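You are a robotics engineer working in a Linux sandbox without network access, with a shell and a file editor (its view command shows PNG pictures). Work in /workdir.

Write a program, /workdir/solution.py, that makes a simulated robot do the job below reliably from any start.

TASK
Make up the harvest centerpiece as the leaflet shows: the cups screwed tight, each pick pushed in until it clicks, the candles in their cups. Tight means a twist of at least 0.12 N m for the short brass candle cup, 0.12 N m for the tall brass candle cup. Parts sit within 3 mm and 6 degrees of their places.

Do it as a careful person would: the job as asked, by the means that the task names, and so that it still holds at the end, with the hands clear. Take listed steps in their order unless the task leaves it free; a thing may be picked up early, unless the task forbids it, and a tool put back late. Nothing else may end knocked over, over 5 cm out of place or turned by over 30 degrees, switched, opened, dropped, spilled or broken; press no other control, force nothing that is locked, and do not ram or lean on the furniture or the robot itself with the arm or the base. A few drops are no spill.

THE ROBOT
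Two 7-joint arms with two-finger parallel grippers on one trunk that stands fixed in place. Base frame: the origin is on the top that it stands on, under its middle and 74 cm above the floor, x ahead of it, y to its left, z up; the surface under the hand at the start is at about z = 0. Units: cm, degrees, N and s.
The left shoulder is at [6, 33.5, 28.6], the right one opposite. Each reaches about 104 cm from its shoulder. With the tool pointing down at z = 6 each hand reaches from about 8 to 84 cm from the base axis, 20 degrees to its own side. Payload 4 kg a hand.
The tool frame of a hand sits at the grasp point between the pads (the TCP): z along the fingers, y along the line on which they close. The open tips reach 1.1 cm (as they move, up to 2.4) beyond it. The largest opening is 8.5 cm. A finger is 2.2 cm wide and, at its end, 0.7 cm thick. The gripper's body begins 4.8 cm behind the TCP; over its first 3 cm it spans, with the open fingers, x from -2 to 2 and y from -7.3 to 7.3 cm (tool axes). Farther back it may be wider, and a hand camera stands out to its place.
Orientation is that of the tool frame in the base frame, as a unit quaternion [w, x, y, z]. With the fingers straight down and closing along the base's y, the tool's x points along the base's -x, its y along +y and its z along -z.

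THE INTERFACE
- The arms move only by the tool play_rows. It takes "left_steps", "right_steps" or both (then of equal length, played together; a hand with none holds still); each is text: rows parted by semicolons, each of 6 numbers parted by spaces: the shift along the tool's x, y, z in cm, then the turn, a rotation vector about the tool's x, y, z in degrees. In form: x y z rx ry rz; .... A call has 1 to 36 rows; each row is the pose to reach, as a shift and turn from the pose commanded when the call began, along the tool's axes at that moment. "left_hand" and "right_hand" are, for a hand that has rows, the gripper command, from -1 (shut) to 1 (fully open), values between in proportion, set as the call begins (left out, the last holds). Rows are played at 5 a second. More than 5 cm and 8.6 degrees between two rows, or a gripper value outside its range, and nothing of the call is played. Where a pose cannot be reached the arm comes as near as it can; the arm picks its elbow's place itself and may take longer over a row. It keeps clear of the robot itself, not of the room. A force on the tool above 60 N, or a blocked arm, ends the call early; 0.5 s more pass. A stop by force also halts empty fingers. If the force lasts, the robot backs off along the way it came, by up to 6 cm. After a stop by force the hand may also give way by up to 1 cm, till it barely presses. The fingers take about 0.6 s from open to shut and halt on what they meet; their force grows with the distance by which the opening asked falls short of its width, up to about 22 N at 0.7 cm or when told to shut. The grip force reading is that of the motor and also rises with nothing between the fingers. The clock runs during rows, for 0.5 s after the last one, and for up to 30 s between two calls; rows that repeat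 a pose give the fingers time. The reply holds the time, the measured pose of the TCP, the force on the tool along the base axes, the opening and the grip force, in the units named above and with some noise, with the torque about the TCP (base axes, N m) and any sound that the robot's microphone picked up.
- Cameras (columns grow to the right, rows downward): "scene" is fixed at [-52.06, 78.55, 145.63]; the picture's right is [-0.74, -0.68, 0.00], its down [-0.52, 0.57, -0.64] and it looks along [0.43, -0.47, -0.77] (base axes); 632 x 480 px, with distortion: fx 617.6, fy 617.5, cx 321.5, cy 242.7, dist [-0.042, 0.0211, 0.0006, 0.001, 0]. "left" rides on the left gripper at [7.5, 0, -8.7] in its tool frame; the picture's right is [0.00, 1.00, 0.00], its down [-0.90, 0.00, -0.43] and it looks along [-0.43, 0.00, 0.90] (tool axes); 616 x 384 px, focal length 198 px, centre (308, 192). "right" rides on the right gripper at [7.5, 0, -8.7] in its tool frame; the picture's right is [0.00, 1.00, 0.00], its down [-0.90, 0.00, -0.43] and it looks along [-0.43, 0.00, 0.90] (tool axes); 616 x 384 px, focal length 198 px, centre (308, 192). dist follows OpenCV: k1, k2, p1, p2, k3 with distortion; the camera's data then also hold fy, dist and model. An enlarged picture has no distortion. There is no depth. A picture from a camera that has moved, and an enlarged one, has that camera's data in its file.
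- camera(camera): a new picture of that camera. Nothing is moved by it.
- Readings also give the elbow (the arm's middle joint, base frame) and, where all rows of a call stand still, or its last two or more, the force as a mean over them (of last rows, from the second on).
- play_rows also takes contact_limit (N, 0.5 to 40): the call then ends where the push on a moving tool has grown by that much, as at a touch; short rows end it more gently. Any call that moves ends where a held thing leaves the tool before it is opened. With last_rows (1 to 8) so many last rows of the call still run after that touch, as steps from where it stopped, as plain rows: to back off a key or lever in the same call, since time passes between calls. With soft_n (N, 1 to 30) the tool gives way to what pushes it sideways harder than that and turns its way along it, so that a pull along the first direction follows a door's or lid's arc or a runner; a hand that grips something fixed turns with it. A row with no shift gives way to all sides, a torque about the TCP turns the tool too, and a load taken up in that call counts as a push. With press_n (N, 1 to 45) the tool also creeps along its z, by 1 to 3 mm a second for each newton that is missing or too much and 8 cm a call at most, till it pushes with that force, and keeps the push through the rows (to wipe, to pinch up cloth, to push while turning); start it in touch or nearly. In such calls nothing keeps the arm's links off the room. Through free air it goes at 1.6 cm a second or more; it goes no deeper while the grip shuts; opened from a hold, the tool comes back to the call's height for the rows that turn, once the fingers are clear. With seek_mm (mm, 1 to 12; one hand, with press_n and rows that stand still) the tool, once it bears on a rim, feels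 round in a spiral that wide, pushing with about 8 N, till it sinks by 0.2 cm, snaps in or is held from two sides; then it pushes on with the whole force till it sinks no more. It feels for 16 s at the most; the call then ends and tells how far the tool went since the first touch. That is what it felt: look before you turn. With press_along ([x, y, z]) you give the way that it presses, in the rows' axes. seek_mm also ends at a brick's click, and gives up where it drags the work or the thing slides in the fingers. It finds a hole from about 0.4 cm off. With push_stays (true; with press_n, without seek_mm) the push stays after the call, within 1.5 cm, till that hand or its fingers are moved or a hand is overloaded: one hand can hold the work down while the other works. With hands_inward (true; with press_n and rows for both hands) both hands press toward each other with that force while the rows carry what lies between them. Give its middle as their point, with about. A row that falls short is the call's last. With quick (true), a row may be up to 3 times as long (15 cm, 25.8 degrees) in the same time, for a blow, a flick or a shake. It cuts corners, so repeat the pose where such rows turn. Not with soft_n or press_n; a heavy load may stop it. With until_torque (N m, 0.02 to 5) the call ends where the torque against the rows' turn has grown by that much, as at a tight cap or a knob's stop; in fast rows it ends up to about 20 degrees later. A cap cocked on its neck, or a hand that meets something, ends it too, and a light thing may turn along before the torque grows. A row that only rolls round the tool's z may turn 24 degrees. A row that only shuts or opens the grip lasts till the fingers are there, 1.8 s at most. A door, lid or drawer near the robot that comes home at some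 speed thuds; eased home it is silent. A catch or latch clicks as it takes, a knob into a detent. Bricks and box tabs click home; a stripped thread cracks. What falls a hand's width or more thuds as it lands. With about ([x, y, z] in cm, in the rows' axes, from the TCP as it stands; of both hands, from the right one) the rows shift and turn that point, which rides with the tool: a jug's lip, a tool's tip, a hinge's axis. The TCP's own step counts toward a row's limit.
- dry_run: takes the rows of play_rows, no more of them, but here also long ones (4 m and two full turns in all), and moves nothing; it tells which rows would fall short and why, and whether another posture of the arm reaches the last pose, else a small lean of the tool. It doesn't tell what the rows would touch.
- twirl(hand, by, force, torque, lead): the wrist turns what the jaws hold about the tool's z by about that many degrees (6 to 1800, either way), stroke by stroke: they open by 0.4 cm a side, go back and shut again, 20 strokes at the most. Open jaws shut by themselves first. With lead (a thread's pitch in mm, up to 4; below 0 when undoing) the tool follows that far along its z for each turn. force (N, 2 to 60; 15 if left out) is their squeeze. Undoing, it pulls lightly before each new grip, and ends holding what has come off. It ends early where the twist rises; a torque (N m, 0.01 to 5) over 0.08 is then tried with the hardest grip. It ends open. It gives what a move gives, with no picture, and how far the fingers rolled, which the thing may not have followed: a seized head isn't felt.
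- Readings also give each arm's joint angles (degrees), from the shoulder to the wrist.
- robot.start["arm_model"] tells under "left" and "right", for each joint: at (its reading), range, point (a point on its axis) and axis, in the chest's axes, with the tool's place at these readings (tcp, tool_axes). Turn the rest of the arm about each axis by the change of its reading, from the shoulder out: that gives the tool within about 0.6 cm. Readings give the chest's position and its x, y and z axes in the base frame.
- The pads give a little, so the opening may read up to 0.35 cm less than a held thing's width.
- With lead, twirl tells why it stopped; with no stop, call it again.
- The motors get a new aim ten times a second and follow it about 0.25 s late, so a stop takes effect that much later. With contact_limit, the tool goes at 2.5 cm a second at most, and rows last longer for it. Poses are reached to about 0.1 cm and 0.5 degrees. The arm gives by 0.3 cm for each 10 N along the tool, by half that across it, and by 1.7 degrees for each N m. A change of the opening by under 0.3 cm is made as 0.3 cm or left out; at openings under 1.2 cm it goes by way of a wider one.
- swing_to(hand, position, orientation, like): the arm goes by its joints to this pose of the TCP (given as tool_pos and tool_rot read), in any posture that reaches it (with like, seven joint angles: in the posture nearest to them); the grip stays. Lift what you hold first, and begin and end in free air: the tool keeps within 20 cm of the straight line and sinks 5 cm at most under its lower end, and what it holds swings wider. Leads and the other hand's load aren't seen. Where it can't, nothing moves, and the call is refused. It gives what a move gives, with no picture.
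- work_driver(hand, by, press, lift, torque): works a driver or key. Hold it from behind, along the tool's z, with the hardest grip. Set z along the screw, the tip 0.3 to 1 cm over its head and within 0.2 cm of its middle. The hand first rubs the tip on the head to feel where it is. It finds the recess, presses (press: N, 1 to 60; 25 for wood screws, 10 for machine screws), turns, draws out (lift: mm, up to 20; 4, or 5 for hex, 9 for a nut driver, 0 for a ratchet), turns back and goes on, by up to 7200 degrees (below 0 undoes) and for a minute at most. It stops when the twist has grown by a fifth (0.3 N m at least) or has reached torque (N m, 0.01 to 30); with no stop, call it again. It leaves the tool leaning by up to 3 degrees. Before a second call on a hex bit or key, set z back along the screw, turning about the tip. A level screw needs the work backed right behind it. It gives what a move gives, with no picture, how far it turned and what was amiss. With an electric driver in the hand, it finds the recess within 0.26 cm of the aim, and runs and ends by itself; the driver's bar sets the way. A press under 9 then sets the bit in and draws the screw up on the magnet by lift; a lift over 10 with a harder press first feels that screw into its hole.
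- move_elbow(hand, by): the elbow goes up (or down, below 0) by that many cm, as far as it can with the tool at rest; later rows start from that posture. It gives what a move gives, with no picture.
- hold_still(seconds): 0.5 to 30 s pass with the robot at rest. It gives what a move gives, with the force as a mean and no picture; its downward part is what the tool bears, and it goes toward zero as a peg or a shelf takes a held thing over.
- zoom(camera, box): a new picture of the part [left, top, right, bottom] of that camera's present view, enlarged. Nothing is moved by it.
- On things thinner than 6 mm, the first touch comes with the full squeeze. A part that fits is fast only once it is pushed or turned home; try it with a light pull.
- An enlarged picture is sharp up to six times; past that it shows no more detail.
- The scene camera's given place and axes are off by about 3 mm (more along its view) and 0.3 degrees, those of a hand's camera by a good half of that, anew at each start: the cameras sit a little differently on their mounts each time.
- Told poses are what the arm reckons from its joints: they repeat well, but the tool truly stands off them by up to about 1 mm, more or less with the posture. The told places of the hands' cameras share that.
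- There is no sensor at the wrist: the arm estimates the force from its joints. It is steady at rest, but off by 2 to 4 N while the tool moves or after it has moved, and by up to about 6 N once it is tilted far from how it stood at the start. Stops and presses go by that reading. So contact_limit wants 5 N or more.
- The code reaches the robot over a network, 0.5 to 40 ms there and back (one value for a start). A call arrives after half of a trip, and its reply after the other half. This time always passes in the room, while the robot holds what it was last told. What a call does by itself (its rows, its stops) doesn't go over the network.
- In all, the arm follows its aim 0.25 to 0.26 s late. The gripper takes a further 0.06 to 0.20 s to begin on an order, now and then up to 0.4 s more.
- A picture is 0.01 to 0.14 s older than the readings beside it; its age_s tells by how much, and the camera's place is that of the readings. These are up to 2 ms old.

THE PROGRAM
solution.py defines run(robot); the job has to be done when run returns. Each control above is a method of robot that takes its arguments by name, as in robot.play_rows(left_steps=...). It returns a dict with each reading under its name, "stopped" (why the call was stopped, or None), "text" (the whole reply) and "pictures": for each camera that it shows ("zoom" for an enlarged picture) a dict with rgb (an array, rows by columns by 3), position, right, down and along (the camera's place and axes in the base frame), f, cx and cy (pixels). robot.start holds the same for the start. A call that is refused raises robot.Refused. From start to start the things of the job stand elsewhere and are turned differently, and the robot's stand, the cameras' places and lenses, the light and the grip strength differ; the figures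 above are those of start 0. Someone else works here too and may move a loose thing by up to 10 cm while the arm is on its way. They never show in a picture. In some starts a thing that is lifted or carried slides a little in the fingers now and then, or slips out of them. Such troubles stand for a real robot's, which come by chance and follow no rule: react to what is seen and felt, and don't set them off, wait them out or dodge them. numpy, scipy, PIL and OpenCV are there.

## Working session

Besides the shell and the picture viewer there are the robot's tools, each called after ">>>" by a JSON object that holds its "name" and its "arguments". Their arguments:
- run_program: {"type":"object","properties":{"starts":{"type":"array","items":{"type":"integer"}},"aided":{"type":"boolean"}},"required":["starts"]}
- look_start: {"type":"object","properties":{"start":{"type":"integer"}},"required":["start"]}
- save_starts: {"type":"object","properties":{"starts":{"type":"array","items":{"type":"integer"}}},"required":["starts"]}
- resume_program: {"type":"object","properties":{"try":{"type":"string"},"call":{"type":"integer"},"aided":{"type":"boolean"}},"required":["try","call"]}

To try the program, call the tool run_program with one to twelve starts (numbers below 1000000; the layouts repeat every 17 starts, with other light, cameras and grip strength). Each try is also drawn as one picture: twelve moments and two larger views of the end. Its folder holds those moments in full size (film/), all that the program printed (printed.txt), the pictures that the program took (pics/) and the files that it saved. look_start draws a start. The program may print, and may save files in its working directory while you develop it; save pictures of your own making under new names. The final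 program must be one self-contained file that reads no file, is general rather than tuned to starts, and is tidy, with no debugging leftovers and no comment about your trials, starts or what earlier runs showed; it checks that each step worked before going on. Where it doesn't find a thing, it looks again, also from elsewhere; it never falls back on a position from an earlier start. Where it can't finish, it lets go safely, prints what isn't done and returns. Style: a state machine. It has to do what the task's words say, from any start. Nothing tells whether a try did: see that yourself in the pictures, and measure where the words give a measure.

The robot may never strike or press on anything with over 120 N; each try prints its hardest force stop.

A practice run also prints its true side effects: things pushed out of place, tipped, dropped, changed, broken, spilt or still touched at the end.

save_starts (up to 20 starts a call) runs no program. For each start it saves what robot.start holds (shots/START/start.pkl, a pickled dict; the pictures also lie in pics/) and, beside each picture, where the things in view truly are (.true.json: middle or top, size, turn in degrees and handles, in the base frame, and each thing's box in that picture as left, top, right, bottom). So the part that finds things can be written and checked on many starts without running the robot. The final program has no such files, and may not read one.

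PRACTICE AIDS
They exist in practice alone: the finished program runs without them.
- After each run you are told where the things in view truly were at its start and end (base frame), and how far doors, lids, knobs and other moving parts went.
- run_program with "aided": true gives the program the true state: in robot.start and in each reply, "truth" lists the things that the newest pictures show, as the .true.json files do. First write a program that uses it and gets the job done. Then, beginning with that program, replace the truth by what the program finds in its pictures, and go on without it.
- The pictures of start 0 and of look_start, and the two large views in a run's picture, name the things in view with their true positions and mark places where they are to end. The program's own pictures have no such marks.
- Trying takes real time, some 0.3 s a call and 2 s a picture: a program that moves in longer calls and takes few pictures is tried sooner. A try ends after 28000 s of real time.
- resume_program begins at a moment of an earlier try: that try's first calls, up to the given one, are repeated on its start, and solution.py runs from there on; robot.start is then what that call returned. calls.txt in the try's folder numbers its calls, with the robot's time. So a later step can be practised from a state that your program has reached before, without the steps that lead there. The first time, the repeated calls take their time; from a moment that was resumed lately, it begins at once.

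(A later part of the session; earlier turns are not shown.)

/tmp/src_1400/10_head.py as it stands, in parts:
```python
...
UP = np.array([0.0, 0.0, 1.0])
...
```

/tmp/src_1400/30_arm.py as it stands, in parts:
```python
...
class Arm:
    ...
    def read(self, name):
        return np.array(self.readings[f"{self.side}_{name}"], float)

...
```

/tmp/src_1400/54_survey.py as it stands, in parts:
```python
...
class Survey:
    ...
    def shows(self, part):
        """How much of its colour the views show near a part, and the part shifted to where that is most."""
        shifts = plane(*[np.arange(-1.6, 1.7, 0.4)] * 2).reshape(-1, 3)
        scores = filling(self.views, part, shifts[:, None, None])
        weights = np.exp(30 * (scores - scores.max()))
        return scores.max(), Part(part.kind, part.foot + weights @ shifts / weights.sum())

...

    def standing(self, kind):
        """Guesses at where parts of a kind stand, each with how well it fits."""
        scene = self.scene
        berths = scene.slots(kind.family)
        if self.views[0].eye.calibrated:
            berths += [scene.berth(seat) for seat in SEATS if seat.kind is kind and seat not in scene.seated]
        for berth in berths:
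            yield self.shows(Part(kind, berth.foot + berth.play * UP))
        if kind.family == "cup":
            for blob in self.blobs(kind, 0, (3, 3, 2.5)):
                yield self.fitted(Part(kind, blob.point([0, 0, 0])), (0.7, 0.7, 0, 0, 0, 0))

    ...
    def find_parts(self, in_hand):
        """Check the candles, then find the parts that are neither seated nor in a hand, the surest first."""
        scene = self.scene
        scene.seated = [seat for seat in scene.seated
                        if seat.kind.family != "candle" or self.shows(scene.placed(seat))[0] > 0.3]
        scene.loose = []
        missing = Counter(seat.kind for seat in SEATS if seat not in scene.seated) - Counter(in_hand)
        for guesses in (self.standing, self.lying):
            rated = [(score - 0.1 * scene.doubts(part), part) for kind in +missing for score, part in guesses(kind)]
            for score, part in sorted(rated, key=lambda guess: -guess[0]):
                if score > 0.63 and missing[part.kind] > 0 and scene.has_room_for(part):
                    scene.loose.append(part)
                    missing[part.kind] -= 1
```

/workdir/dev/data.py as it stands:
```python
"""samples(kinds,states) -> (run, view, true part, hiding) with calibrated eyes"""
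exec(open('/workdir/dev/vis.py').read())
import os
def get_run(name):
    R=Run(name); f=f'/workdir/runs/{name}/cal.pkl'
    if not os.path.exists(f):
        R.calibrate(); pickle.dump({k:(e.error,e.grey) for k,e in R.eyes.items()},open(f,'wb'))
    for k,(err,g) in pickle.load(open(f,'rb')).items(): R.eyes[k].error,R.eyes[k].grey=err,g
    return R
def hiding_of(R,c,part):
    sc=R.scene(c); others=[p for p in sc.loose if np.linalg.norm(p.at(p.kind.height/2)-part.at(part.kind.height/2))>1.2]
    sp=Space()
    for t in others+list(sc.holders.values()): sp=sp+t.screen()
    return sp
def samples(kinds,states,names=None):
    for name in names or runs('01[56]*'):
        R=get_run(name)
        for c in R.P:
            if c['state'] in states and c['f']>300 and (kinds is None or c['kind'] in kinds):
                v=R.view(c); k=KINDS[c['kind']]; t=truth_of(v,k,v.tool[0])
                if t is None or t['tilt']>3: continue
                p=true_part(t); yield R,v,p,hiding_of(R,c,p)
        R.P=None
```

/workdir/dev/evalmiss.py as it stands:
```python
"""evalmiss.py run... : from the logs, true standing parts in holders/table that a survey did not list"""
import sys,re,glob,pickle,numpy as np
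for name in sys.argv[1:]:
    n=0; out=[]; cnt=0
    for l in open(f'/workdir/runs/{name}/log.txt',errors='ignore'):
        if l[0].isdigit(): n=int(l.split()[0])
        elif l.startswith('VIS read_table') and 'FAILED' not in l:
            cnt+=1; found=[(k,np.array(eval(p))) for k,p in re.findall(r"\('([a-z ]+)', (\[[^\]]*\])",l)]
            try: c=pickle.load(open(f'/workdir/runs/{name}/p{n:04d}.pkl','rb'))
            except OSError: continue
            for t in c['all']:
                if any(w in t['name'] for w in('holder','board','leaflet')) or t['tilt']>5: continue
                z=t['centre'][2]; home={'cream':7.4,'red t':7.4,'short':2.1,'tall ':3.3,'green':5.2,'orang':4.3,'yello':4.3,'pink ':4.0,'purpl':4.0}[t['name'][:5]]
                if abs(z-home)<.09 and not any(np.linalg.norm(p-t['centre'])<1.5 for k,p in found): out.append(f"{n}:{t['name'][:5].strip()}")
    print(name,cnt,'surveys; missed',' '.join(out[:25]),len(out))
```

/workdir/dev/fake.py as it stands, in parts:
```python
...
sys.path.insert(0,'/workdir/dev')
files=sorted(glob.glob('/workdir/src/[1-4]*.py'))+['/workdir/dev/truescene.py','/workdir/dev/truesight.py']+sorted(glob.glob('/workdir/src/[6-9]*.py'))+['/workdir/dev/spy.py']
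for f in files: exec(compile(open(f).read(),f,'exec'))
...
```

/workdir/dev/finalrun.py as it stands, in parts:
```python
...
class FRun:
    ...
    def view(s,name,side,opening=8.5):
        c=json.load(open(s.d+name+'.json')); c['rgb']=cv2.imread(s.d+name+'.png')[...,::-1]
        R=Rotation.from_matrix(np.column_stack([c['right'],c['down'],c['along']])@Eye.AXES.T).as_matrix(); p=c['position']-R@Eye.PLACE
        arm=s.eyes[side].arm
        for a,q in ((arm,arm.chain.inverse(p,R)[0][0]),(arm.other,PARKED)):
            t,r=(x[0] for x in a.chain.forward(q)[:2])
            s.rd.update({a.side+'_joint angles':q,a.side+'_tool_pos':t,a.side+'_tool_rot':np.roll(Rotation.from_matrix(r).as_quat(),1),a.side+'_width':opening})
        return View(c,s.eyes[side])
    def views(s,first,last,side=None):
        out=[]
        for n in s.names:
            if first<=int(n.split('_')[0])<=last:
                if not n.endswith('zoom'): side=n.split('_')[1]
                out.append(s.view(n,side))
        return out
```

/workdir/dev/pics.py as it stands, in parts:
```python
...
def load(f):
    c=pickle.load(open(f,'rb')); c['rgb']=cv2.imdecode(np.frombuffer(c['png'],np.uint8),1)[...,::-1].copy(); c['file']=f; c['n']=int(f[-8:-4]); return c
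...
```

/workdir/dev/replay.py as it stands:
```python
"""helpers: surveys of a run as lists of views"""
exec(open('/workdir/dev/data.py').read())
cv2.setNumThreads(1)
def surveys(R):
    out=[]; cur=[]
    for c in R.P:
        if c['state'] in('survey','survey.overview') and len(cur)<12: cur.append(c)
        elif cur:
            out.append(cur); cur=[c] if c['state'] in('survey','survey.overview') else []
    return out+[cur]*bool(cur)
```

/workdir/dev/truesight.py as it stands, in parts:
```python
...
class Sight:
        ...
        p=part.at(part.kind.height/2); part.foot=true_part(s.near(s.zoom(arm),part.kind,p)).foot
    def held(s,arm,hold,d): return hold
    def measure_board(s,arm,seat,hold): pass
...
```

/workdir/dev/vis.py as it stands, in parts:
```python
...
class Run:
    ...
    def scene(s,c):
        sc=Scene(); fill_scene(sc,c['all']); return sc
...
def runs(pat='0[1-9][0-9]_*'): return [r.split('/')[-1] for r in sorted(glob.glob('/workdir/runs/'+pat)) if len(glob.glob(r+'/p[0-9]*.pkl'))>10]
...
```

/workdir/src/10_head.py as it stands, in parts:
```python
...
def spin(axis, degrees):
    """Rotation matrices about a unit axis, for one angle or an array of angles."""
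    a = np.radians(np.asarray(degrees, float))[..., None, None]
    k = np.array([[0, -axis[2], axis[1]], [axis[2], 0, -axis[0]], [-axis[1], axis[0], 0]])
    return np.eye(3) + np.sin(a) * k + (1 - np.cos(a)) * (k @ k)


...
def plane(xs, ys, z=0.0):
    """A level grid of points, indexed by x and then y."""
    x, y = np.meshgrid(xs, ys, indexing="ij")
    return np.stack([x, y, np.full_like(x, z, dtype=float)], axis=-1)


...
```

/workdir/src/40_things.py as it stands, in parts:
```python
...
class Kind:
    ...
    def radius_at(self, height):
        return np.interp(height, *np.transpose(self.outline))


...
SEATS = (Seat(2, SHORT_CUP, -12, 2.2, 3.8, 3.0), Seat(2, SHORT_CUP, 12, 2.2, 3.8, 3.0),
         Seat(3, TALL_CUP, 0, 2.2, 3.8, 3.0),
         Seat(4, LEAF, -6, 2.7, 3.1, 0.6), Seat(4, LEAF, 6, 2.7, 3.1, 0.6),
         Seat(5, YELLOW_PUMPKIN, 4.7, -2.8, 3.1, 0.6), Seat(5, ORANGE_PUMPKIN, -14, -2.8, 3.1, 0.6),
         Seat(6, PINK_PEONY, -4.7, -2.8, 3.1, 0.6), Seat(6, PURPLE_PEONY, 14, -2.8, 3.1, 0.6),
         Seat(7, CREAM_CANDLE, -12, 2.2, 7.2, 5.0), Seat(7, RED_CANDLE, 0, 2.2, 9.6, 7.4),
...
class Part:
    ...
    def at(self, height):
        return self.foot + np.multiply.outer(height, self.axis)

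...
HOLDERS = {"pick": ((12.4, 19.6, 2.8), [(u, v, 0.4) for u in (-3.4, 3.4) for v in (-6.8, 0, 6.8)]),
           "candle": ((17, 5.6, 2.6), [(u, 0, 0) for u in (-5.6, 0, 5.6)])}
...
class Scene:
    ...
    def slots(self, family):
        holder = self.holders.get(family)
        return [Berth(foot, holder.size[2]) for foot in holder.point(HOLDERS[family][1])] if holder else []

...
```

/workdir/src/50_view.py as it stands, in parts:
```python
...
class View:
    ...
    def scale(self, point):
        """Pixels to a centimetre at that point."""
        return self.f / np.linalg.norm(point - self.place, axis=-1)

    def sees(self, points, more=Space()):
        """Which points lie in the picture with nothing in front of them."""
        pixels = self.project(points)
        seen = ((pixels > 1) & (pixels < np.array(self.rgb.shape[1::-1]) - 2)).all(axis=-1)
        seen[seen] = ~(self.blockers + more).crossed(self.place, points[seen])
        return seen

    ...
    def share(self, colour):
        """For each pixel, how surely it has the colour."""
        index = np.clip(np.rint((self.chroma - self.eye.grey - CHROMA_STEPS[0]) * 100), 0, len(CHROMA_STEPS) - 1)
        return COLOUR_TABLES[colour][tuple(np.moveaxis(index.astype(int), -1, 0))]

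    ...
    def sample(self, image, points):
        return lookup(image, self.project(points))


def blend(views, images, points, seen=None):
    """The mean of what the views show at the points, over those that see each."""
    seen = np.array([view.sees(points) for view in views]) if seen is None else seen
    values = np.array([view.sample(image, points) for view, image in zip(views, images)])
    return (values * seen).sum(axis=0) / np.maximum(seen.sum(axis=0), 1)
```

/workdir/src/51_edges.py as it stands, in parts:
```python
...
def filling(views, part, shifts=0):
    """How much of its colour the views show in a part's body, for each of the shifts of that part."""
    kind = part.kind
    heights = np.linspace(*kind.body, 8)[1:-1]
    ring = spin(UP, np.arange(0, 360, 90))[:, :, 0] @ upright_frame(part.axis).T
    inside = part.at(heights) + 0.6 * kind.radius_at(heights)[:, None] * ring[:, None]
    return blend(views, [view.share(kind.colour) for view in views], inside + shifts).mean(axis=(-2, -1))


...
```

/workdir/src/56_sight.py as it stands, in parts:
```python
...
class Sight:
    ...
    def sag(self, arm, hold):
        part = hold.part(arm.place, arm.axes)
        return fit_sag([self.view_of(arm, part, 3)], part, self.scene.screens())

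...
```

```bash
cd /workdir; cat > dev/evalslots.py <<'EOF'
"""evalslots.py pattern: slot scores for weighting exponents"""
exec(open('/workdir/dev/replay.py').read())
out=[]
for name in runs(sys.argv[1]):
    R=get_run(name); SS=[s for s in surveys(R) if len(s)>=8]; R.P=None
    step=max(1,len(SS)//int(sys.argv[2]))
    keep=SS[::step]+[s for s in SS if (name,s[-1]['n']) in eval(sys.argv[3])]
    for P in keep:
        V=[R.view(c) for c in P]; c=P[-1]; true=R.scene(c)
        shares={}
        for fam in HOLDERS:
            for slot in true.slots(fam):
                there=[p for p in true.loose if p.upright and np.linalg.norm(p.foot-slot.foot)<1]
                for kind in {s.kind for s in SEATS if s.kind.family==fam}:
                    part=Part(kind,slot.foot); shifts=plane(*[np.arange(-1.6,1.7,.4)]*2).reshape(-1,3)[:,None,None]
                    heights=np.linspace(*kind.body,8)[1:-1]; ring=spin(UP,np.arange(0,360,90))[:,:,0]
                    pts=part.at(heights)+.6*kind.radius_at(heights)[:,None]*ring[:,None]+shifts
                    if kind.colour not in shares: shares[kind.colour]=[v.share(kind.colour) for v in V]
                    seen=np.array([v.sees(pts) for v in V]); vals=np.array([v.sample(i,pts) for v,i in zip(V,shares[kind.colour])])
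                    sc=np.array([v.scale(part.middle) for v in V]); di=np.array([np.linalg.norm(v.place-part.middle) for v in V])
                    row=[]
                    for w in (sc*0+1,sc,sc**2,sc**3,1/di**2,sc**2/di**2):
                        ww=seen*w[:,None,None,None]; row.append(((vals*ww).sum(0)/np.maximum(ww.sum(0),1e-9)).mean(axis=(-2,-1)).max())
                    out.append((name,c['n'],kind.name,'true' if there and there[0].kind is kind else 'other' if there else 'empty',row))
    del V,SS,keep
pickle.dump(out,open(sys.argv[4],'wb'))
EOF
python3 dev/evalmiss.py 023_start61 023_start62 023_start65
(OMP_NUM_THREADS=1 timeout 540 python3 dev/evalslots.py '023*' 4 "[]" /tmp/slots_a.pkl > /tmp/a.txt 2>&1 &
OMP_NUM_THREADS=1 timeout 540 python3 dev/evalslots.py '020*' 2 "[]" /tmp/slots_b.pkl > /tmp/b.txt 2>&1; wait); tail -3 /tmp/a.txt /tmp/b.txt; ls -la /tmp/slots_*
```

```text
023_start61 21 surveys; missed 825:red t 872:red t 2
023_start62 19 surveys; missed 641:red t 1
023_start65 41 surveys; missed 241:red t 1
-rw-r--r-- 1 agent agent 145469 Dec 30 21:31 /tmp/slots_a.pkl
-rw-r--r-- 1 agent agent  87087 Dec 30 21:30 /tmp/slots_b.pkltail: option used in invalid context -- 3
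```

```bash
cd /workdir; OMP_NUM_THREADS=1 timeout 540 python3 dev/evalslots.py '023_start6[125]' 1 "[('023_start61',825),('023_start61',872),('023_start62',641),('023_start65',241)]" /tmp/slots_c.pkl; cat > /tmp/sl.py <<'EOF'
import pickle,numpy as np
D=sum((pickle.load(open(f'/tmp/slots_{k}.pkl','rb')) for k in 'abc'),[])
for kind in sorted({d[2] for d in D}):
    print(kind)
    for lab in ('true','other','empty'):
        A=np.array([d[4] for d in D if d[2]==kind and d[3]==lab])
        if len(A): print('  ',lab,len(A),(A.min(0) if lab=='true' else A.max(0)).round(2),np.percentile(A,5 if lab=='true' else 98,axis=0).round(2))
print([(d[:3],np.round(d[4],2).tolist()) for d in D if d[3]=='true' and d[4][0]<.66])
print([(d[:4],np.round(d[4],2).tolist()) for d in D if d[3]!='true' and d[4][0]>.5][:30])
EOF
python3 /tmp/sl.py
```

```text
cream candle
   true 76 [0.68 0.69 0.69 0.67 0.68 0.69] [0.73 0.72 0.71 0.71 0.73 0.71]
   other 38 [0.41 0.32 0.27 0.23 0.29 0.2 ] [0.4  0.28 0.22 0.21 0.27 0.19]
   empty 51 [0.51 0.52 0.53 0.54 0.5  0.53] [0.48 0.49 0.52 0.54 0.48 0.52]
leaf pick
   true 44 [0.87 0.89 0.92 0.94 0.88 0.93] [0.89 0.92 0.95 0.97 0.89 0.95]
   other 106 [0.07 0.09 0.12 0.14 0.07 0.13] [0.05 0.07 0.09 0.11 0.06 0.1 ]
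   empty 180 [0.05 0.04 0.04 0.04 0.03 0.04] [0.02 0.02 0.02 0.02 0.02 0.02]
orange pumpkin
   true 24 [0.86 0.9  0.94 0.97 0.89 0.96] [0.99 0.99 0.99 1.   0.99 1.  ]
   other 126 [0.18 0.16 0.15 0.16 0.15 0.15] [0.13 0.12 0.13 0.14 0.11 0.13]
   empty 180 [0.1  0.13 0.16 0.18 0.13 0.18] [0.03 0.05 0.07 0.09 0.04 0.08]
pink peony
   true 27 [0.92 0.95 0.97 0.98 0.95 0.98] [0.93 0.96 0.98 0.99 0.96 0.99]
   other 123 [0.22 0.22 0.22 0.23 0.23 0.23] [0.2  0.2  0.2  0.21 0.21 0.21]
   empty 180 [0.05 0.03 0.02 0.02 0.03 0.02] [0.03 0.02 0.01 0.01 0.02 0.01]
purple peony
   true 31 [0.88 0.92 0.96 0.98 0.91 0.97] [0.94 0.96 0.98 0.99 0.96 0.99]
   other 119 [0.04 0.02 0.02 0.02 0.02 0.02] [0.04 0.02 0.02 0.02 0.02 0.02]
   empty 180 [0.02 0.01 0.   0.   0.01 0.  ] [0. 0. 0. 0. 0. 0.]
red candle
   true 38 [0.6  0.7  0.78 0.82 0.72 0.83] [0.74 0.81 0.87 0.89 0.8  0.88]
   other 76 [0.23 0.15 0.14 0.13 0.14 0.14] [0.2  0.14 0.13 0.13 0.13 0.11]
   empty 51 [0.3  0.33 0.35 0.36 0.33 0.37] [0.02 0.03 0.03 0.04 0.02 0.03]
yellow pumpkin
   true 24 [0.98 0.98 0.99 0.99 0.98 0.99] [1. 1. 1. 1. 1. 1.]
   other 126 [0.29 0.24 0.25 0.27 0.29 0.28] [0.24 0.23 0.24 0.27 0.26 0.27]
   empty 180 [0.1  0.14 0.17 0.19 0.14 0.19] [0.09 0.12 0.15 0.17 0.11 0.16]
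[(('023_start62', 641, 'red candle'), [0.6, 0.7, 0.78, 0.82, 0.72, 0.83]), (('023_start65', 241, 'red candle'), [0.61, 0.76, 0.87, 0.93, 0.76, 0.92])]
[(('023_start65', 1098, 'cream candle', 'empty'), [0.51, 0.52, 0.53, 0.54, 0.5, 0.52])]
```

```bash
cd /workdir; cp -r src /tmp/src_2135; cat > /tmp/ed5.py <<'EOF'
def sub(f,a,b):
    p=f'/workdir/src/{f}'; s=open(p).read(); assert s.count(a)==1,(f,a,s.count(a)); open(p,'w').write(s.replace(a,b))
EOF
cat > /tmp/e.py <<'EOF'
exec(open('/tmp/ed5.py').read())
sub('50_view.py','''def blend(views, images, points, seen=None):
    """The mean of what the views show at the points, over those that see each."""
    seen = np.array([view.sees(points) for view in views]) if seen is None else seen
    values = np.array([view.sample(image, points) for view, image in zip(views, images)])
    return (values * seen).sum(axis=0) / np.maximum(seen.sum(axis=0), 1)
''','''def blend(views, images, points, weights=None):
    """The mean of what the views show at the points, weighted or simply over those that see each."""
    weights = np.array([view.sees(points) for view in views]) if weights is None else weights
    values = np.array([view.sample(image, points) for view, image in zip(views, images)])
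    return (values * weights).sum(axis=0) / np.maximum(weights.sum(axis=0), 1)
''')
sub('51_edges.py','''    """How much of its colour the views show in a part's body, for each of the shifts of that part."""''',
'''    """How much of its colour the views show in a part's body, for each of its shifts; sharp views count most."""''')
sub('51_edges.py','''    inside = part.at(heights) + 0.6 * kind.radius_at(heights)[:, None] * ring[:, None]
    return blend(views, [view.share(kind.colour) for view in views], inside + shifts).mean(axis=(-2, -1))
''','''    inside = part.at(heights) + 0.6 * kind.radius_at(heights)[:, None] * ring[:, None] + shifts
    weights = np.array([view.sees(inside) * view.scale(part.middle) ** 2 for view in views])
    return blend(views, [view.share(kind.colour) for view in views], inside, weights).mean(axis=(-2, -1))
''')
sub('54_survey.py','''    def standing(self, kind):
        """Guesses at where parts of a kind stand, each with how well it fits."""
        scene = self.scene
        berths = scene.slots(kind.family)
        if self.views[0].eye.calibrated:
            berths += [scene.berth(seat) for seat in SEATS if seat.kind is kind and seat not in scene.seated]
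        for berth in berths:
            yield self.shows(Part(kind, berth.foot + berth.play * UP))
''','''    def slotted(self, kind):
        """Guesses at where parts of a kind stand in their holder, each with how well it fits."""
        return [self.shows(Part(kind, slot.foot)) for slot in self.scene.slots(kind.family)]

    def standing(self, kind):
        """Guesses at where parts of a kind stand: in their holder, half in a seat or on the table."""
        scene = self.scene
        yield from self.slotted(kind)
        if self.views[0].eye.calibrated:
            for berth in [scene.berth(seat) for seat in SEATS if seat.kind is kind and seat not in scene.seated]:
                yield self.shows(Part(kind, berth.foot + berth.play * UP))
''')
sub('54_survey.py','''        for guesses in (self.standing, self.lying):
''','''        for guesses, least in ((self.standing, 0.63), (self.lying, 0.63), (self.slotted, 0.4)):
''')
sub('54_survey.py','if score > 0.63 and missing','if score > least and missing')
EOF
python3 /tmp/e.py; python3 - <<'EOF'
p='/workdir/dev/truesight.py'; s=open(p).read()
if 'def sag' not in s: s=s.replace("    def held(s,arm","    def sag(s,arm,hold): return 0\n    def held(s,arm"); open(p,'w').write(s)
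EOF
(OMP_NUM_THREADS=1 timeout 500 python3 dev/fake.py 0 3 5 8 10 13 2>&1 | tail -20) & (OMP_NUM_THREADS=1 timeout 500 python3 dev/evalsurvey.py '020_start3*' 2>&1 | tail -40); wait
```

```text
start 0 the centerpiece is done
calls 317 cpu 14 troubles 0
  sim time 882
start 3 the centerpiece is done
calls 350 cpu 16 troubles 0
  sim time 944
start 5 the centerpiece is done
calls 366 cpu 13 troubles 0
  sim time 967
start 8 the centerpiece is done
calls 330 cpu 10 troubles 0
  sim time 894
start 10 the centerpiece is done
calls 362 cpu 14 troubles 0
  sim time 943
start 13 the centerpiece is done
calls 391 cpu 27 troubles 0
  sim time 994
020_start35 0 12 blk 0.3 2.7 seated 0/0 loose 12/12 maxerr 0.3 t 10 10
     true [(0.82, 'cream'), (0.86, 'cream'), (0.91, 'short')] false [(0.63, 'short'), (0.63, 'short'), (0.6, 'tall ')] candles []
020_start35 1 12 blk 0.1 2.7 seated 12/12 loose 0/0 maxerr 0.0 t 4 1
     true [] false [] candles [0.85, 0.96, 0.8]
020_start36 0 12 blk 0.5 0.6 seated 0/0 loose 12/12 maxerr 0.2 t 10 8
     true [(0.78, 'cream'), (0.8, 'short'), (0.82, 'tall ')] false [(0.52, 'short'), (0.51, 'tall '), (0.45, 'tall ')] candles []
020_start36 1 12 blk 0.5 0.6 seated 11/11 loose 0/1 maxerr 0.0 t 4 0
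     true [] false [] candles [0.86, 0.95]
020_start37 0 12 blk 0.4 1.0 seated 0/0 loose 12/12 maxerr 0.7 t 8 10
     true [(0.76, 'short'), (0.81, 'cream'), (0.83, 'short')] false [(0.54, 'short'), (0.54, 'short'), (0.52, 'tall ')] candles []
020_start37 1 12 blk 0.4 1.0 seated 12/12 loose 0/0 maxerr 0.0 t 4 1
     true [] false [] candles [0.86, 0.96, 0.86]
020_start39 0 12 blk 0.4 0.8 seated 0/0 loose 12/12 maxerr 0.3 t 8 9
     true [(0.74, 'cream'), (0.78, 'short'), (0.82, 'short')] false [(0.59, 'short'), (0.54, 'tall '), (0.51, 'tall ')] candles []
020_start39 1 12 blk 0.4 0.8 seated 12/12 loose 0/0 maxerr 0.0 t 4 1
     true [] false [] candles [0.86, 0.84, 0.92]
```

```bash
cd /workdir; cat dev/vs.sh dev/lg.sh; for s in 62 63 64; do echo == $s; dev/vs.sh 023_start$s 'TROUBLE|PLAN|MEDDLE' 170 | tail -32; done
```

```text
#!/bin/bash
# vs.sh run [grep pattern] : vision lines with the call number before them
awk '{ if ($1 ~ /^[0-9]+$/) n=$1; else print n, $0 }' /workdir/runs/$1/log.txt | sed -E "s/, /,/g; s/'//g; s/ VIS//; s/ t=[0-9.]+//; s/-0\.0([],])/0\1/g; s/0\.0([],)])/0\1/g; s/([[,-])0\./\1./g" | grep -E "${2:-.}" | cut -c1-${3:-200}
#!/bin/bash
# lg.sh run from to  : compact log lines by call number
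awk -v a=$2 -v b=$3 '{ if ($1 ~ /^[0-9]+$/) n=$1; if (n>=a && n<=b) print }' /workdir/runs/$1/log.txt | sed -E "s/stopped in row [0-9]+ \([a-z ]*\): //; s/play_rows //; s/the force on the tool changed by as much as was asked; the commanded pose now lies on the row.s line, as far along as the tool got/TOUCH/; s/, /,/g; s/(_hand': -?[0-9]\.[0-9]{2})[0-9]*/\1/; s/'//g" | cut -c1-${4:-230}
== 62
 MEDDLE plan 62 /workdir/runs/023_start62 [[dropcarry,tall,1,.3],[forcenudge,tall,1,0],[dropcarry,yellow,1,0],[dropcarry,purple,1,.45],[forcelay,purple,1,0],[dropcarry,cr
136 MEDDLE [dropcarry,tall,0,.3]
141 TROUBLE MEDDLE: the thing left the tool
167 MEDDLE [forcenudge,tall,0,0]
167 PLAN tall cup left cost 2.4 z [ 0.  0. -1.] y [ 0. -1.  0.] open 0 rest False shove [ 5.99463228 -.25373974  0.        ]
176 TROUBLE the tall cup had to be pushed into the open
200 PLAN tall cup left cost 18.8 z [ 0.09  0.17 -.98] y [-.89  0.45  0.  ] open 4.88 rest True shove None
239 TROUBLE stopped in row 6 (right hand): the held thing left the tool; the commanded pose is now the measured one
386 MEDDLE [dropcarry,yellow,0,0]
391 TROUBLE MEDDLE: the thing left the tool
456 MEDDLE [dropcarry,purple,0,.45]
461 TROUBLE MEDDLE: the thing left the tool
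510 TROUBLE no purple peony is seen within reach
532 TROUBLE no purple peony is seen within reach
555 TROUBLE no purple peony is seen within reach
575 TROUBLE no purple peony is seen within reach
598 TROUBLE no purple peony is seen within reach
619 TROUBLE no purple peony is seen within reach
641 TROUBLE no purple peony is seen within reach
664 TROUBLE no purple peony is seen within reach
684 TROUBLE no purple peony is seen within reach
705 TROUBLE no purple peony is seen within reach
728 TROUBLE no purple peony is seen within reach
758 MEDDLE [dropcarry,cream,0,0]
761 TROUBLE MEDDLE: the thing left the tool
== 63
153 TROUBLE no short cup is seen within reach
173 TROUBLE no short cup is seen within reach
196 TROUBLE no short cup is seen within reach
217 PLAN short cup right cost 5.8 z [ 0.17 -.3  -.94] y [.87 0.5  0.  ] open 0 rest False shove [-5.8363427   1.39179878  0.        ]
224 TROUBLE the short cup had to be pushed into the open
301 PLAN short cup left cost 14.1 z [ 0.18  0.26 -.95] y [-.82  0.57  0.  ] open 4.88 rest True shove None
395 MEDDLE [dropcarry,leaf,0,0]
400 TROUBLE MEDDLE: the thing left the tool
483 MEDDLE [dropcarry,orange,0,.55]
488 TROUBLE MEDDLE: the thing left the tool
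512 MEDDLE [forcelay,orange,0,0]
512 PLAN orange pumpkin right cost 9.0 z [-.56  0.32 -.77] y [.5  0.87 0.  ] open 0 rest False shove [5.58005374 2.20522112 0.        ]
519 TROUBLE the orange pumpkin had to be pushed into the open
543 PLAN orange pumpkin left cost 17.1 z [ 0.04 -.45 -.89] y [1.   0.09 0.  ] open 6.11 rest True shove None
550 TROUBLE the orange pumpkin is not quite where it seemed to be
550 TROUBLE no orange pumpkin is seen within reach
571 PLAN orange pumpkin left cost 15.0 z [-.04 -.5  -.86] y [ 1.   -.07  0.  ] open 6.11 rest True shove None
638 TROUBLE the orange pumpkin is not seen in its seat
670 TROUBLE the orange pumpkin is not quite where it seemed to be
706 TROUBLE the orange pumpkin is not seen in its seat
791 TROUBLE no orange pumpkin is seen within reach
816 TROUBLE no orange pumpkin is seen within reach
836 TROUBLE no orange pumpkin is seen within reach
857 TROUBLE no orange pumpkin is seen within reach
880 TROUBLE no orange pumpkin is seen within reach
960 MEDDLE [dropcarry,cream,0,.3]
964 TROUBLE MEDDLE: the thing left the tool
987 MEDDLE [forcelay,cream,0,0]
987 PLAN cream candle right cost 2.4 z [-.03  0.02 -1.  ] y [.49 0.87 0.  ] open 3.8 rest False shove None
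997 TROUBLE the cream candle needs a new grip
1002 TROUBLE the cream candle was put down on the table
1028 PLAN cream candle right cost 3.4 z [-.32  0.55 -.77] y [.86 0.5  0.  ] open 3.8 rest False shove None
== 64
451 PLAN leaf pick right cost 3.5 z [ 0.13  0.11 -.98] y [-.69 -.71 -.17] open 4.45 rest False shove None
461 TROUBLE the leaf pick needs a new grip
466 TROUBLE the leaf pick was put down on the table
492 PLAN leaf pick right cost 10.1 z [ 0.29 -.51 -.81] y [.87 0.49 0.  ] open 5.45 rest True shove None
608 MEDDLE [dropcarry,purple,0,0]
613 TROUBLE MEDDLE: the thing left the tool
637 PLAN pink peony left cost 6.5 z [ 0.   -.5  -.87] y [1. 0. 0.] open 6.2 rest False shove None
664 TROUBLE no purple peony is seen within reach
686 TROUBLE no purple peony is seen within reach
709 TROUBLE no purple peony is seen within reach
729 TROUBLE no purple peony is seen within reach
752 TROUBLE no purple peony is seen within reach
773 TROUBLE no purple peony is seen within reach
795 TROUBLE no purple peony is seen within reach
818 TROUBLE no purple peony is seen within reach
838 TROUBLE no purple peony is seen within reach
859 TROUBLE no purple peony is seen within reach
882 TROUBLE no purple peony is seen within reach
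935 MEDDLE [droplift,red,0,0]
937 TROUBLE MEDDLE: the thing left the tool
1119 TROUBLE the red candle does not go in
1262 TROUBLE the red candle does not go in
1268 TROUBLE stopped in row 7 (right hand): the force on the tool changed by as much as was asked; the commanded pose now lies on the rows line,as far along as the tool g
1269 TROUBLE the red candle needs a new grip
1274 TROUBLE stopped in row 6 (right hand): the force on the tool changed by as much as was asked; the commanded pose now lies on the rows line,as far along as the tool g
1280 TROUBLE the red candle was put down on the table
1327 PLAN red candle right cost 4.6 z [-.17  0.3  -.94] y [-.87 -.5   0.  ] open 0 rest False shove [-4.90369859  3.45741813  0.        ]
1334 TROUBLE the red candle had to be pushed into the open
1359 PLAN red candle right cost 2.3 z [ 0. -. -1.] y [-.31 -.95  0.  ] open 3.8 rest False shove None
1370 TROUBLE the red candle needs a new grip
1375 TROUBLE the red candle was put down on the table
1399 PLAN red candle left cost 2.3 z [ 0.62 -.   -.79] y [-. -1.  0.] open 3.8 rest False shove None
```

```bash
cd /workdir; dev/vs.sh 023_start64 . 260 | awk '$1>=930 && $1<=1275' | head -50; dev/lg.sh 023_start64 1020 1050 250
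```

```text
935 held red candle ([-.07,.01,.16],1,.3) was ([-.07,.01,-.04],1,.3) dfoot [-.03,0,-.2]  []
935 MEDDLE [droplift,red,0,0]
937 TROUBLE MEDDLE: the thing left the tool
963 read_table [.1,.02,-.35] 9 [(red candle,[26.24,-12.07,7.4]),(cream candle,[24.96,-6.42,7.4]),(purple peony,[15.15,34.89,1.31],[-.12,.92,.37])]  [[.48,.31],[.63,.44]]
967 locate red candle ([-.03,.11,0],0,0)  [[.53,.72]]
973 held red candle ([.05,.08,1.91],0,.3) was ([.05,.08,1.86],0,.3) dfoot [-.01,0,-.05]  []
978 held red candle ([.07,.08,1.94],0,.1) was ([.07,.08,1.94],0,.1) dfoot [0,0,0]  []
979 measure_board 10 [.07,.04,.01] was [.1,.02,-.35] [[.37,.28]]
1119 TROUBLE the red candle does not go in
1123 held red candle ([.16,.13,2.11],2,.3) was ([-.09,.13,2.14],2,.2) dfoot [-.25,0,.08]  []
1124 measure_board 10 [.17,.06,-.29] was [-.03,-.06,.01] [[.36,.27]]
1262 TROUBLE the red candle does not go in
1266 held red candle ([.34,.1,2.2],4,.7) was ([.38,.1,2.22],4,0) dfoot [.13,0,0]  []
1267 measure_board 10 [.15,.04,-.3] was [-.03,-.14,-.29] [[.36,.28]]
1268 TROUBLE stopped in row 7 (right hand): the force on the tool changed by as much as was asked; the commanded pose now lies on the rows line,as far along as the tool got
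1269 TROUBLE the red candle needs a new grip
1273 held red candle ([.39,.13,2.17],3,.1) was ([.32,.13,2.18],3,.2) dfoot [-.08,0,.03]  []
1274 TROUBLE stopped in row 6 (right hand): the force on the tool changed by as much as was asked; the commanded pose now lies on the rows line,as far along as the tool got
1020 2532.7 enter.tap right {contact_limit: 10} p [24.28,21.92,21.03] w 1.76 F [-0.5,1.2,1.3] q [74,47,-3,54,10,87,42]  HELD d=[0.57,-0.14,1.85] tilt 2/1
1021 2534.4 enter.tap right {contact_limit: 7} p [24.27,21.94,20.29] w 1.76 F [0.3,-0.3,1.5] q [74,48,-3,54,10,86,43] TOUCH HELD d=[0.57,-0.1,1.92] tilt 2/1
1022 2536.3 enter.tap.press right {press_n: 9} p [24.26,21.95,20.29] w 1.76 F [0.5,-1.4,8.8] q [74,48,-3,54,10,86,42]  HELD d=[0.56,-0.11,1.92] tilt 2/1
1023 2537.2 enter right  p [24.25,21.93,20.46] w 1.76 F [-0.1,-0.2,0.9] q [74,47,-3,54,10,86,43]  HELD d=[0.56,-0.08,1.89] tilt 2/1
1024 2538.4 enter.tap right {contact_limit: 10} p [23.66,22.47,21.19] w 1.76 F [1.7,0.8,1.8] q [74,47,-4,53,9,87,42]  HELD d=[0.27,-0.02,1.97] tilt 2/0
1025 2539.3 enter.tap right {contact_limit: 10} p [23.67,22.55,21.09] w 1.76 F [1.1,0.6,0.9] q [74,48,-4,52,9,88,42]  HELD d=[0.23,-0.03,1.97] tilt 3/0
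1026 2540.9 enter.tap right {contact_limit: 7} p [23.66,22.59,20.31] w 1.76 F [0.6,0.3,2.6] q [74,48,-4,53,9,86,42] TOUCH HELD d=[0.26,0.0,1.99] tilt 3/0
1027 2542.8 enter.tap.press right {press_n: 9} p [23.64,22.56,20.31] w 1.76 F [0.3,-0.5,7.9] q [74,48,-4,54,9,86,42]  HELD d=[0.27,0.02,1.99] tilt 3/0
1028 2543.9 enter right  p [23.66,22.56,20.37] w 1.76 F [1.1,0.7,-1.3] q [74,48,-4,53,9,86,42]  HELD d=[0.28,0.01,1.95] tilt 3/0
1029 2545.0 enter.tap right {contact_limit: 10} p [23.92,21.92,21.19] w 1.76 F [1.1,2.4,-0.9] q [74,46,-4,55,9,86,42]  HELD d=[0.42,0.01,1.94] tilt 1/0
1030 2545.9 enter.tap right {contact_limit: 10} p [23.98,21.86,21.13] w 1.76 F [0.3,2.1,0.9] q [74,47,-4,54,10,87,42]  HELD d=[0.54,-0.01,1.86] tilt 1/0
1031 2547.5 enter.tap right {contact_limit: 7} p [23.97,21.86,20.29] w 1.76 F [2.1,0.6,3.1] q [74,47,-4,55,10,86,42] TOUCH HELD d=[0.55,0.01,1.92] tilt 2/0
1032 2549.4 enter.tap.press right {press_n: 9} p [23.94,21.88,20.29] w 1.76 F [2.4,-0.1,8.3] q [74,47,-4,55,10,86,42]  HELD d=[0.52,0.03,1.92] tilt 2/0
1033 2550.3 enter right  p [23.97,21.83,20.46] w 1.76 F [1.0,1.4,-0.8] q [74,47,-4,55,10,86,42]  HELD d=[0.49,-0.04,1.9] tilt 2/0
1034 2551.5 enter.tap right {contact_limit: 10} p [23.61,22.26,21.12] w 1.76 F [4.0,0.3,-0.4] q [74,48,-4,53,10,88,42]  HELD d=[0.36,-0.03,1.88] tilt 2/1
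1035 2552.4 enter.tap right {contact_limit: 10} p [23.56,22.24,21.12] w 1.76 F [3.7,0.7,2.4] q [74,47,-4,54,10,87,42]  HELD d=[0.31,0.02,1.89] tilt 2/0
1036 2553.3 enter.tap right {contact_limit: 10} p [23.43,22.33,21.15] w 1.76 F [1.9,1.5,0.2] q [74,47,-4,54,10,86,42]  HELD d=[0.25,0.02,1.93] tilt 3/1
1037 2555.0 enter.tap right {contact_limit: 7} p [23.44,22.37,20.3] w 1.76 F [1.4,0.5,1.5] q [74,47,-4,55,10,85,41] TOUCH HELD d=[0.22,-0.01,1.88] tilt 3/1
1038 2556.9 enter.tap.press right {press_n: 9} p [23.45,22.39,20.3] w 1.76 F [1.2,-1.0,8.9] q [74,47,-4,55,10,85,41]  HELD d=[0.23,-0.02,1.98] tilt 3/0
1039 2557.9 enter right  p [23.44,22.36,20.39] w 1.76 F [1.6,0.0,-1.1] q [74,47,-4,55,10,85,41]  HELD d=[0.22,-0.01,1.87] tilt 3/1
1040 2559.1 enter.tap right {contact_limit: 10} p [24.11,22.43,21.14] w 1.76 F [-3.5,-1.6,1.7] q [73,48,-5,51,9,89,43]  HELD d=[0.38,0.02,1.9] tilt 1/1
1041 2560.0 enter.tap right {contact_limit: 10} p [24.14,22.52,21.16] w 1.76 F [-2.9,-2.8,2.5] q [74,48,-4,51,10,88,42]  HELD d=[0.37,-0.15,1.92] tilt 2/1
1042 2560.9 enter.tap right {contact_limit: 10} p [24.34,22.49,21.13] w 1.76 F [-4.3,-3.6,3.3] q [73,48,-4,52,10,88,43]  HELD d=[0.39,-0.2,1.89] tilt 2/1
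1043 2562.6 enter.tap right {contact_limit: 7} p [24.26,22.49,20.31] w 1.76 F [0.4,-2.5,1.2] q [73,48,-4,52,10,87,42] TOUCH HELD d=[0.39,-0.14,1.97] tilt 2/1
1044 2564.5 enter.tap.press right {press_n: 9} p [24.25,22.49,20.31] w 1.76 F [0.0,-4.0,8.7] q [73,48,-4,52,10,87,42]  HELD d=[0.39,-0.13,1.97] tilt 2/1
1045 2565.4 enter right  p [24.26,22.49,20.49] w 1.76 F [-0.7,-1.2,0.1] q [73,48,-4,52,10,87,42]  HELD d=[0.39,-0.14,1.95] tilt 2/1
1046 2566.6 enter.tap right {contact_limit: 10} p [23.71,22.79,21.07] w 1.76 F [2.9,-1.1,-0.1] q [74,48,-4,51,10,88,42]  HELD d=[0.23,-0.11,1.95] tilt 4/0
1047 2568.2 enter.tap right {contact_limit: 7} p [23.68,22.85,20.31] w 1.76 F [0.6,-1.1,2.8] q [74,48,-4,52,10,87,42] TOUCH HELD d=[0.14,-0.1,1.91] tilt 4/0
1048 2570.1 enter.tap.press right {press_n: 9} p [23.68,22.86,20.3] w 1.76 F [0.3,-2.1,8.4] q [74,48,-4,52,10,87,41]  HELD d=[0.13,-0.11,1.9] tilt 4/0
1049 2571.0 enter right  p [23.64,22.82,20.55] w 1.76 F [-0.2,-1.5,2.3] q [74,48,-5,52,10,87,42]  HELD d=[0.14,-0.06,1.95] tilt 4/0
1050 2572.1 enter.tap right {contact_limit: 10} p [24.01,22.81,21.03] w 1.76 F [-3.7,-0.2,-0.7] q [73,48,-5,51,10,88,42]  HELD d=[0.22,-0.13,1.92] tilt 3/1
```

```bash
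cd /workdir; dev/vs.sh 023_start63 . 250 | awk '$1>=540 && $1<=800' | head -50; dev/vs.sh 023_start62 'read_table' 330 | awk '$1>=480 && $1<=600'
```

```text
543 read_table [-.06,.02,.2] 6 [(pink peony,[9.82,55.39,4.0]),(red candle,[34.45,-13.42,7.4]),(purple peony,[10.54,48.62,4.0]),(cream candle,[28.81,-3.53,7.4]),(cream candle,[31.58,-8.35,7.4]),(orange pumpkin,[20.26,42.74,2.22],[-.09,.98,.18])]  [[.3
543 PLAN orange pumpkin left cost 17.1 z [ 0.04 -.45 -.89] y [1.   0.09 0.  ] open 6.11 rest True shove None
550 locate orange pumpkin ([.79,-.11,-1.63],125,79.7)  [[.52,.56]]
550 TROUBLE the orange pumpkin is not quite where it seemed to be
550 TROUBLE no orange pumpkin is seen within reach
571 read_table [-.06,.02,.2] 6 [(purple peony,[10.65,48.58,4.0]),(pink peony,[9.78,55.47,4.0]),(red candle,[34.44,-13.19,7.4]),(cream candle,[28.79,-3.59,7.4]),(cream candle,[31.6,-8.23,7.4]),(orange pumpkin,[20.17,42.79,2.38],[.07,.99,.12])]  [[.38,
571 PLAN orange pumpkin left cost 15.0 z [-.04 -.5  -.86] y [ 1.   -.07  0.  ] open 6.11 rest True shove None
578 locate orange pumpkin ([.6,-.36,-1.32],125,84.5)  [[.53,.54]]
586 held orange pumpkin ([.83,-.2,-1.04],129,84.7) was ([.74,-.2,-1.41],129,84.3) dfoot [-.28,0,-.3]  []
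590 held orange pumpkin ([-.92,-.23,-.99],47,.2) was ([-.92,-.23,-.95],47,.1) dfoot [-.04,0,.03]  []
597 locate orange pumpkin ([-.56,-.22,.05],56,0)  [[.49,.36]]
602 locate orange pumpkin ([-.63,-1.26,.05],56,0)  [[.47,.4]]
608 held orange pumpkin ([-.81,-.92,-.25],48,.2) was ([-.81,-.92,.03],48,.2) dfoot [.16,0,.23]  []
612 held orange pumpkin ([-.8,-.86,-.12],48,0) was ([-.8,-.86,-.31],48,0) dfoot [-.11,0,-.16]  []
613 measure_board 6 [-.09,.02,.27] was [-.06,.02,.2] [[.55,.38]]
638 confirm FAILED the orange pumpkin is not seen in its seat [[.3,0]]
638 TROUBLE the orange pumpkin is not seen in its seat
665 read_table [-.09,.02,.27] 6 [(purple peony,[10.59,48.6,4.0]),(pink peony,[9.7,55.51,4.0]),(orange pumpkin,[23.75,34.31,5.15]),(red candle,[34.45,-13.23,7.4]),(cream candle,[28.84,-3.58,7.4]),(cream candle,[31.44,-8.14,7.4])]  []
670 locate orange pumpkin ([-1.89,-1.22,.45],67,0)  [[.43,.33]]
670 TROUBLE the orange pumpkin is not quite where it seemed to be
675 locate orange pumpkin ([-1.77,-1.42,.45],67,0)  [[.46,.33]]
681 held orange pumpkin ([-2.07,-.95,.43],65,.1) was ([-2.07,-.95,.51],65,.1) dfoot [.03,0,.07]  []
685 held orange pumpkin ([-2.08,-1.04,.52],65,.1) was ([-2.08,-1.04,.45],65,.1) dfoot [-.02,0,-.06]  []
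686 measure_board 6 [-.07,-.01,.04] was [-.09,.02,.27] [[.54,.42]]
706 confirm FAILED the orange pumpkin is not seen in its seat [[.25,-.01]]
706 TROUBLE the orange pumpkin is not seen in its seat
733 read_table [-.07,-.01,.04] 6 [(purple peony,[10.6,48.63,4.0]),(pink peony,[9.76,55.48,4.0]),(red candle,[34.56,-13.45,7.4]),(cream candle,[31.53,-8.34,7.4]),(cream candle,[28.75,-3.54,7.4]),(orange pumpkin,[9.05,44.19,1.66],[.87,-.32,.37])]  [[.4
739 locate purple peony ([-.01,.04,0],0,0)  [[.65,.6]]
746 held purple peony ([-.12,-.05,-.26],0,.1) was ([-.12,-.05,-.06],0,.1) dfoot [.12,0,.16]  []
752 held purple peony ([-.04,.1,-.36],0,.1) was ([-.04,.1,-.2],0,.1) dfoot [.09,0,.13]  []
753 measure_board 8 [.23,.02,-.43] was [-.07,-.01,.04] [[.51,.32]]
764 confirm purple peony ([.08,.02,0],0,0)  [[.72,.6]]
772 locate pink peony ([.05,-.08,0],0,0)  [[.67,.59]]
778 held pink peony ([-.03,.05,-.11],0,.1) was ([-.03,.05,.01],0,.1) dfoot [.06,0,.11]  []
782 held pink peony ([.04,.01,-.22],0,.3) was ([.04,.01,-.13],0,.3) dfoot [.05,0,.08]  []
783 measure_board 7 [-.06,-.04,.22] was [.23,-.08,-.43] [[.51,.42]]
791 confirm pink peony ([-.07,.02,0],0,0)  [[.56,.42]]
791 TROUBLE no orange pumpkin is seen within reach
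484 read_table [.07,-.03,-.82] 7 [(pink peony,[11.05,58.64,4.0]),(red candle,[31.63,-17.95,7.4]),(cream candle,[30,-6.73,7.4]),(cream candle,[30.79,-12.25,7.4])]  []
532 read_table [.1,.02,.17] 8 [(cream candle,[29.95,-6.77,7.4]),(cream candle,[30.74,-12.36,7.4]),(red candle,[31.7,-17.97,7.4])]  []
555 read_table [.1,.02,.17] 8 [(cream candle,[29.98,-6.84,7.4]),(cream candle,[30.75,-12.32,7.4]),(red candle,[31.69,-17.96,7.4])]  []
575 read_table [.1,.02,.17] 8 [(red candle,[31.57,-17.89,7.4]),(cream candle,[29.99,-6.79,7.4]),(cream candle,[30.73,-12.24,7.4])]  []
598 read_table [.1,.02,.17] 8 [(cream candle,[30,-6.82,7.4]),(cream candle,[30.84,-12.24,7.4]),(red candle,[31.66,-17.96,7.4])]  []
```

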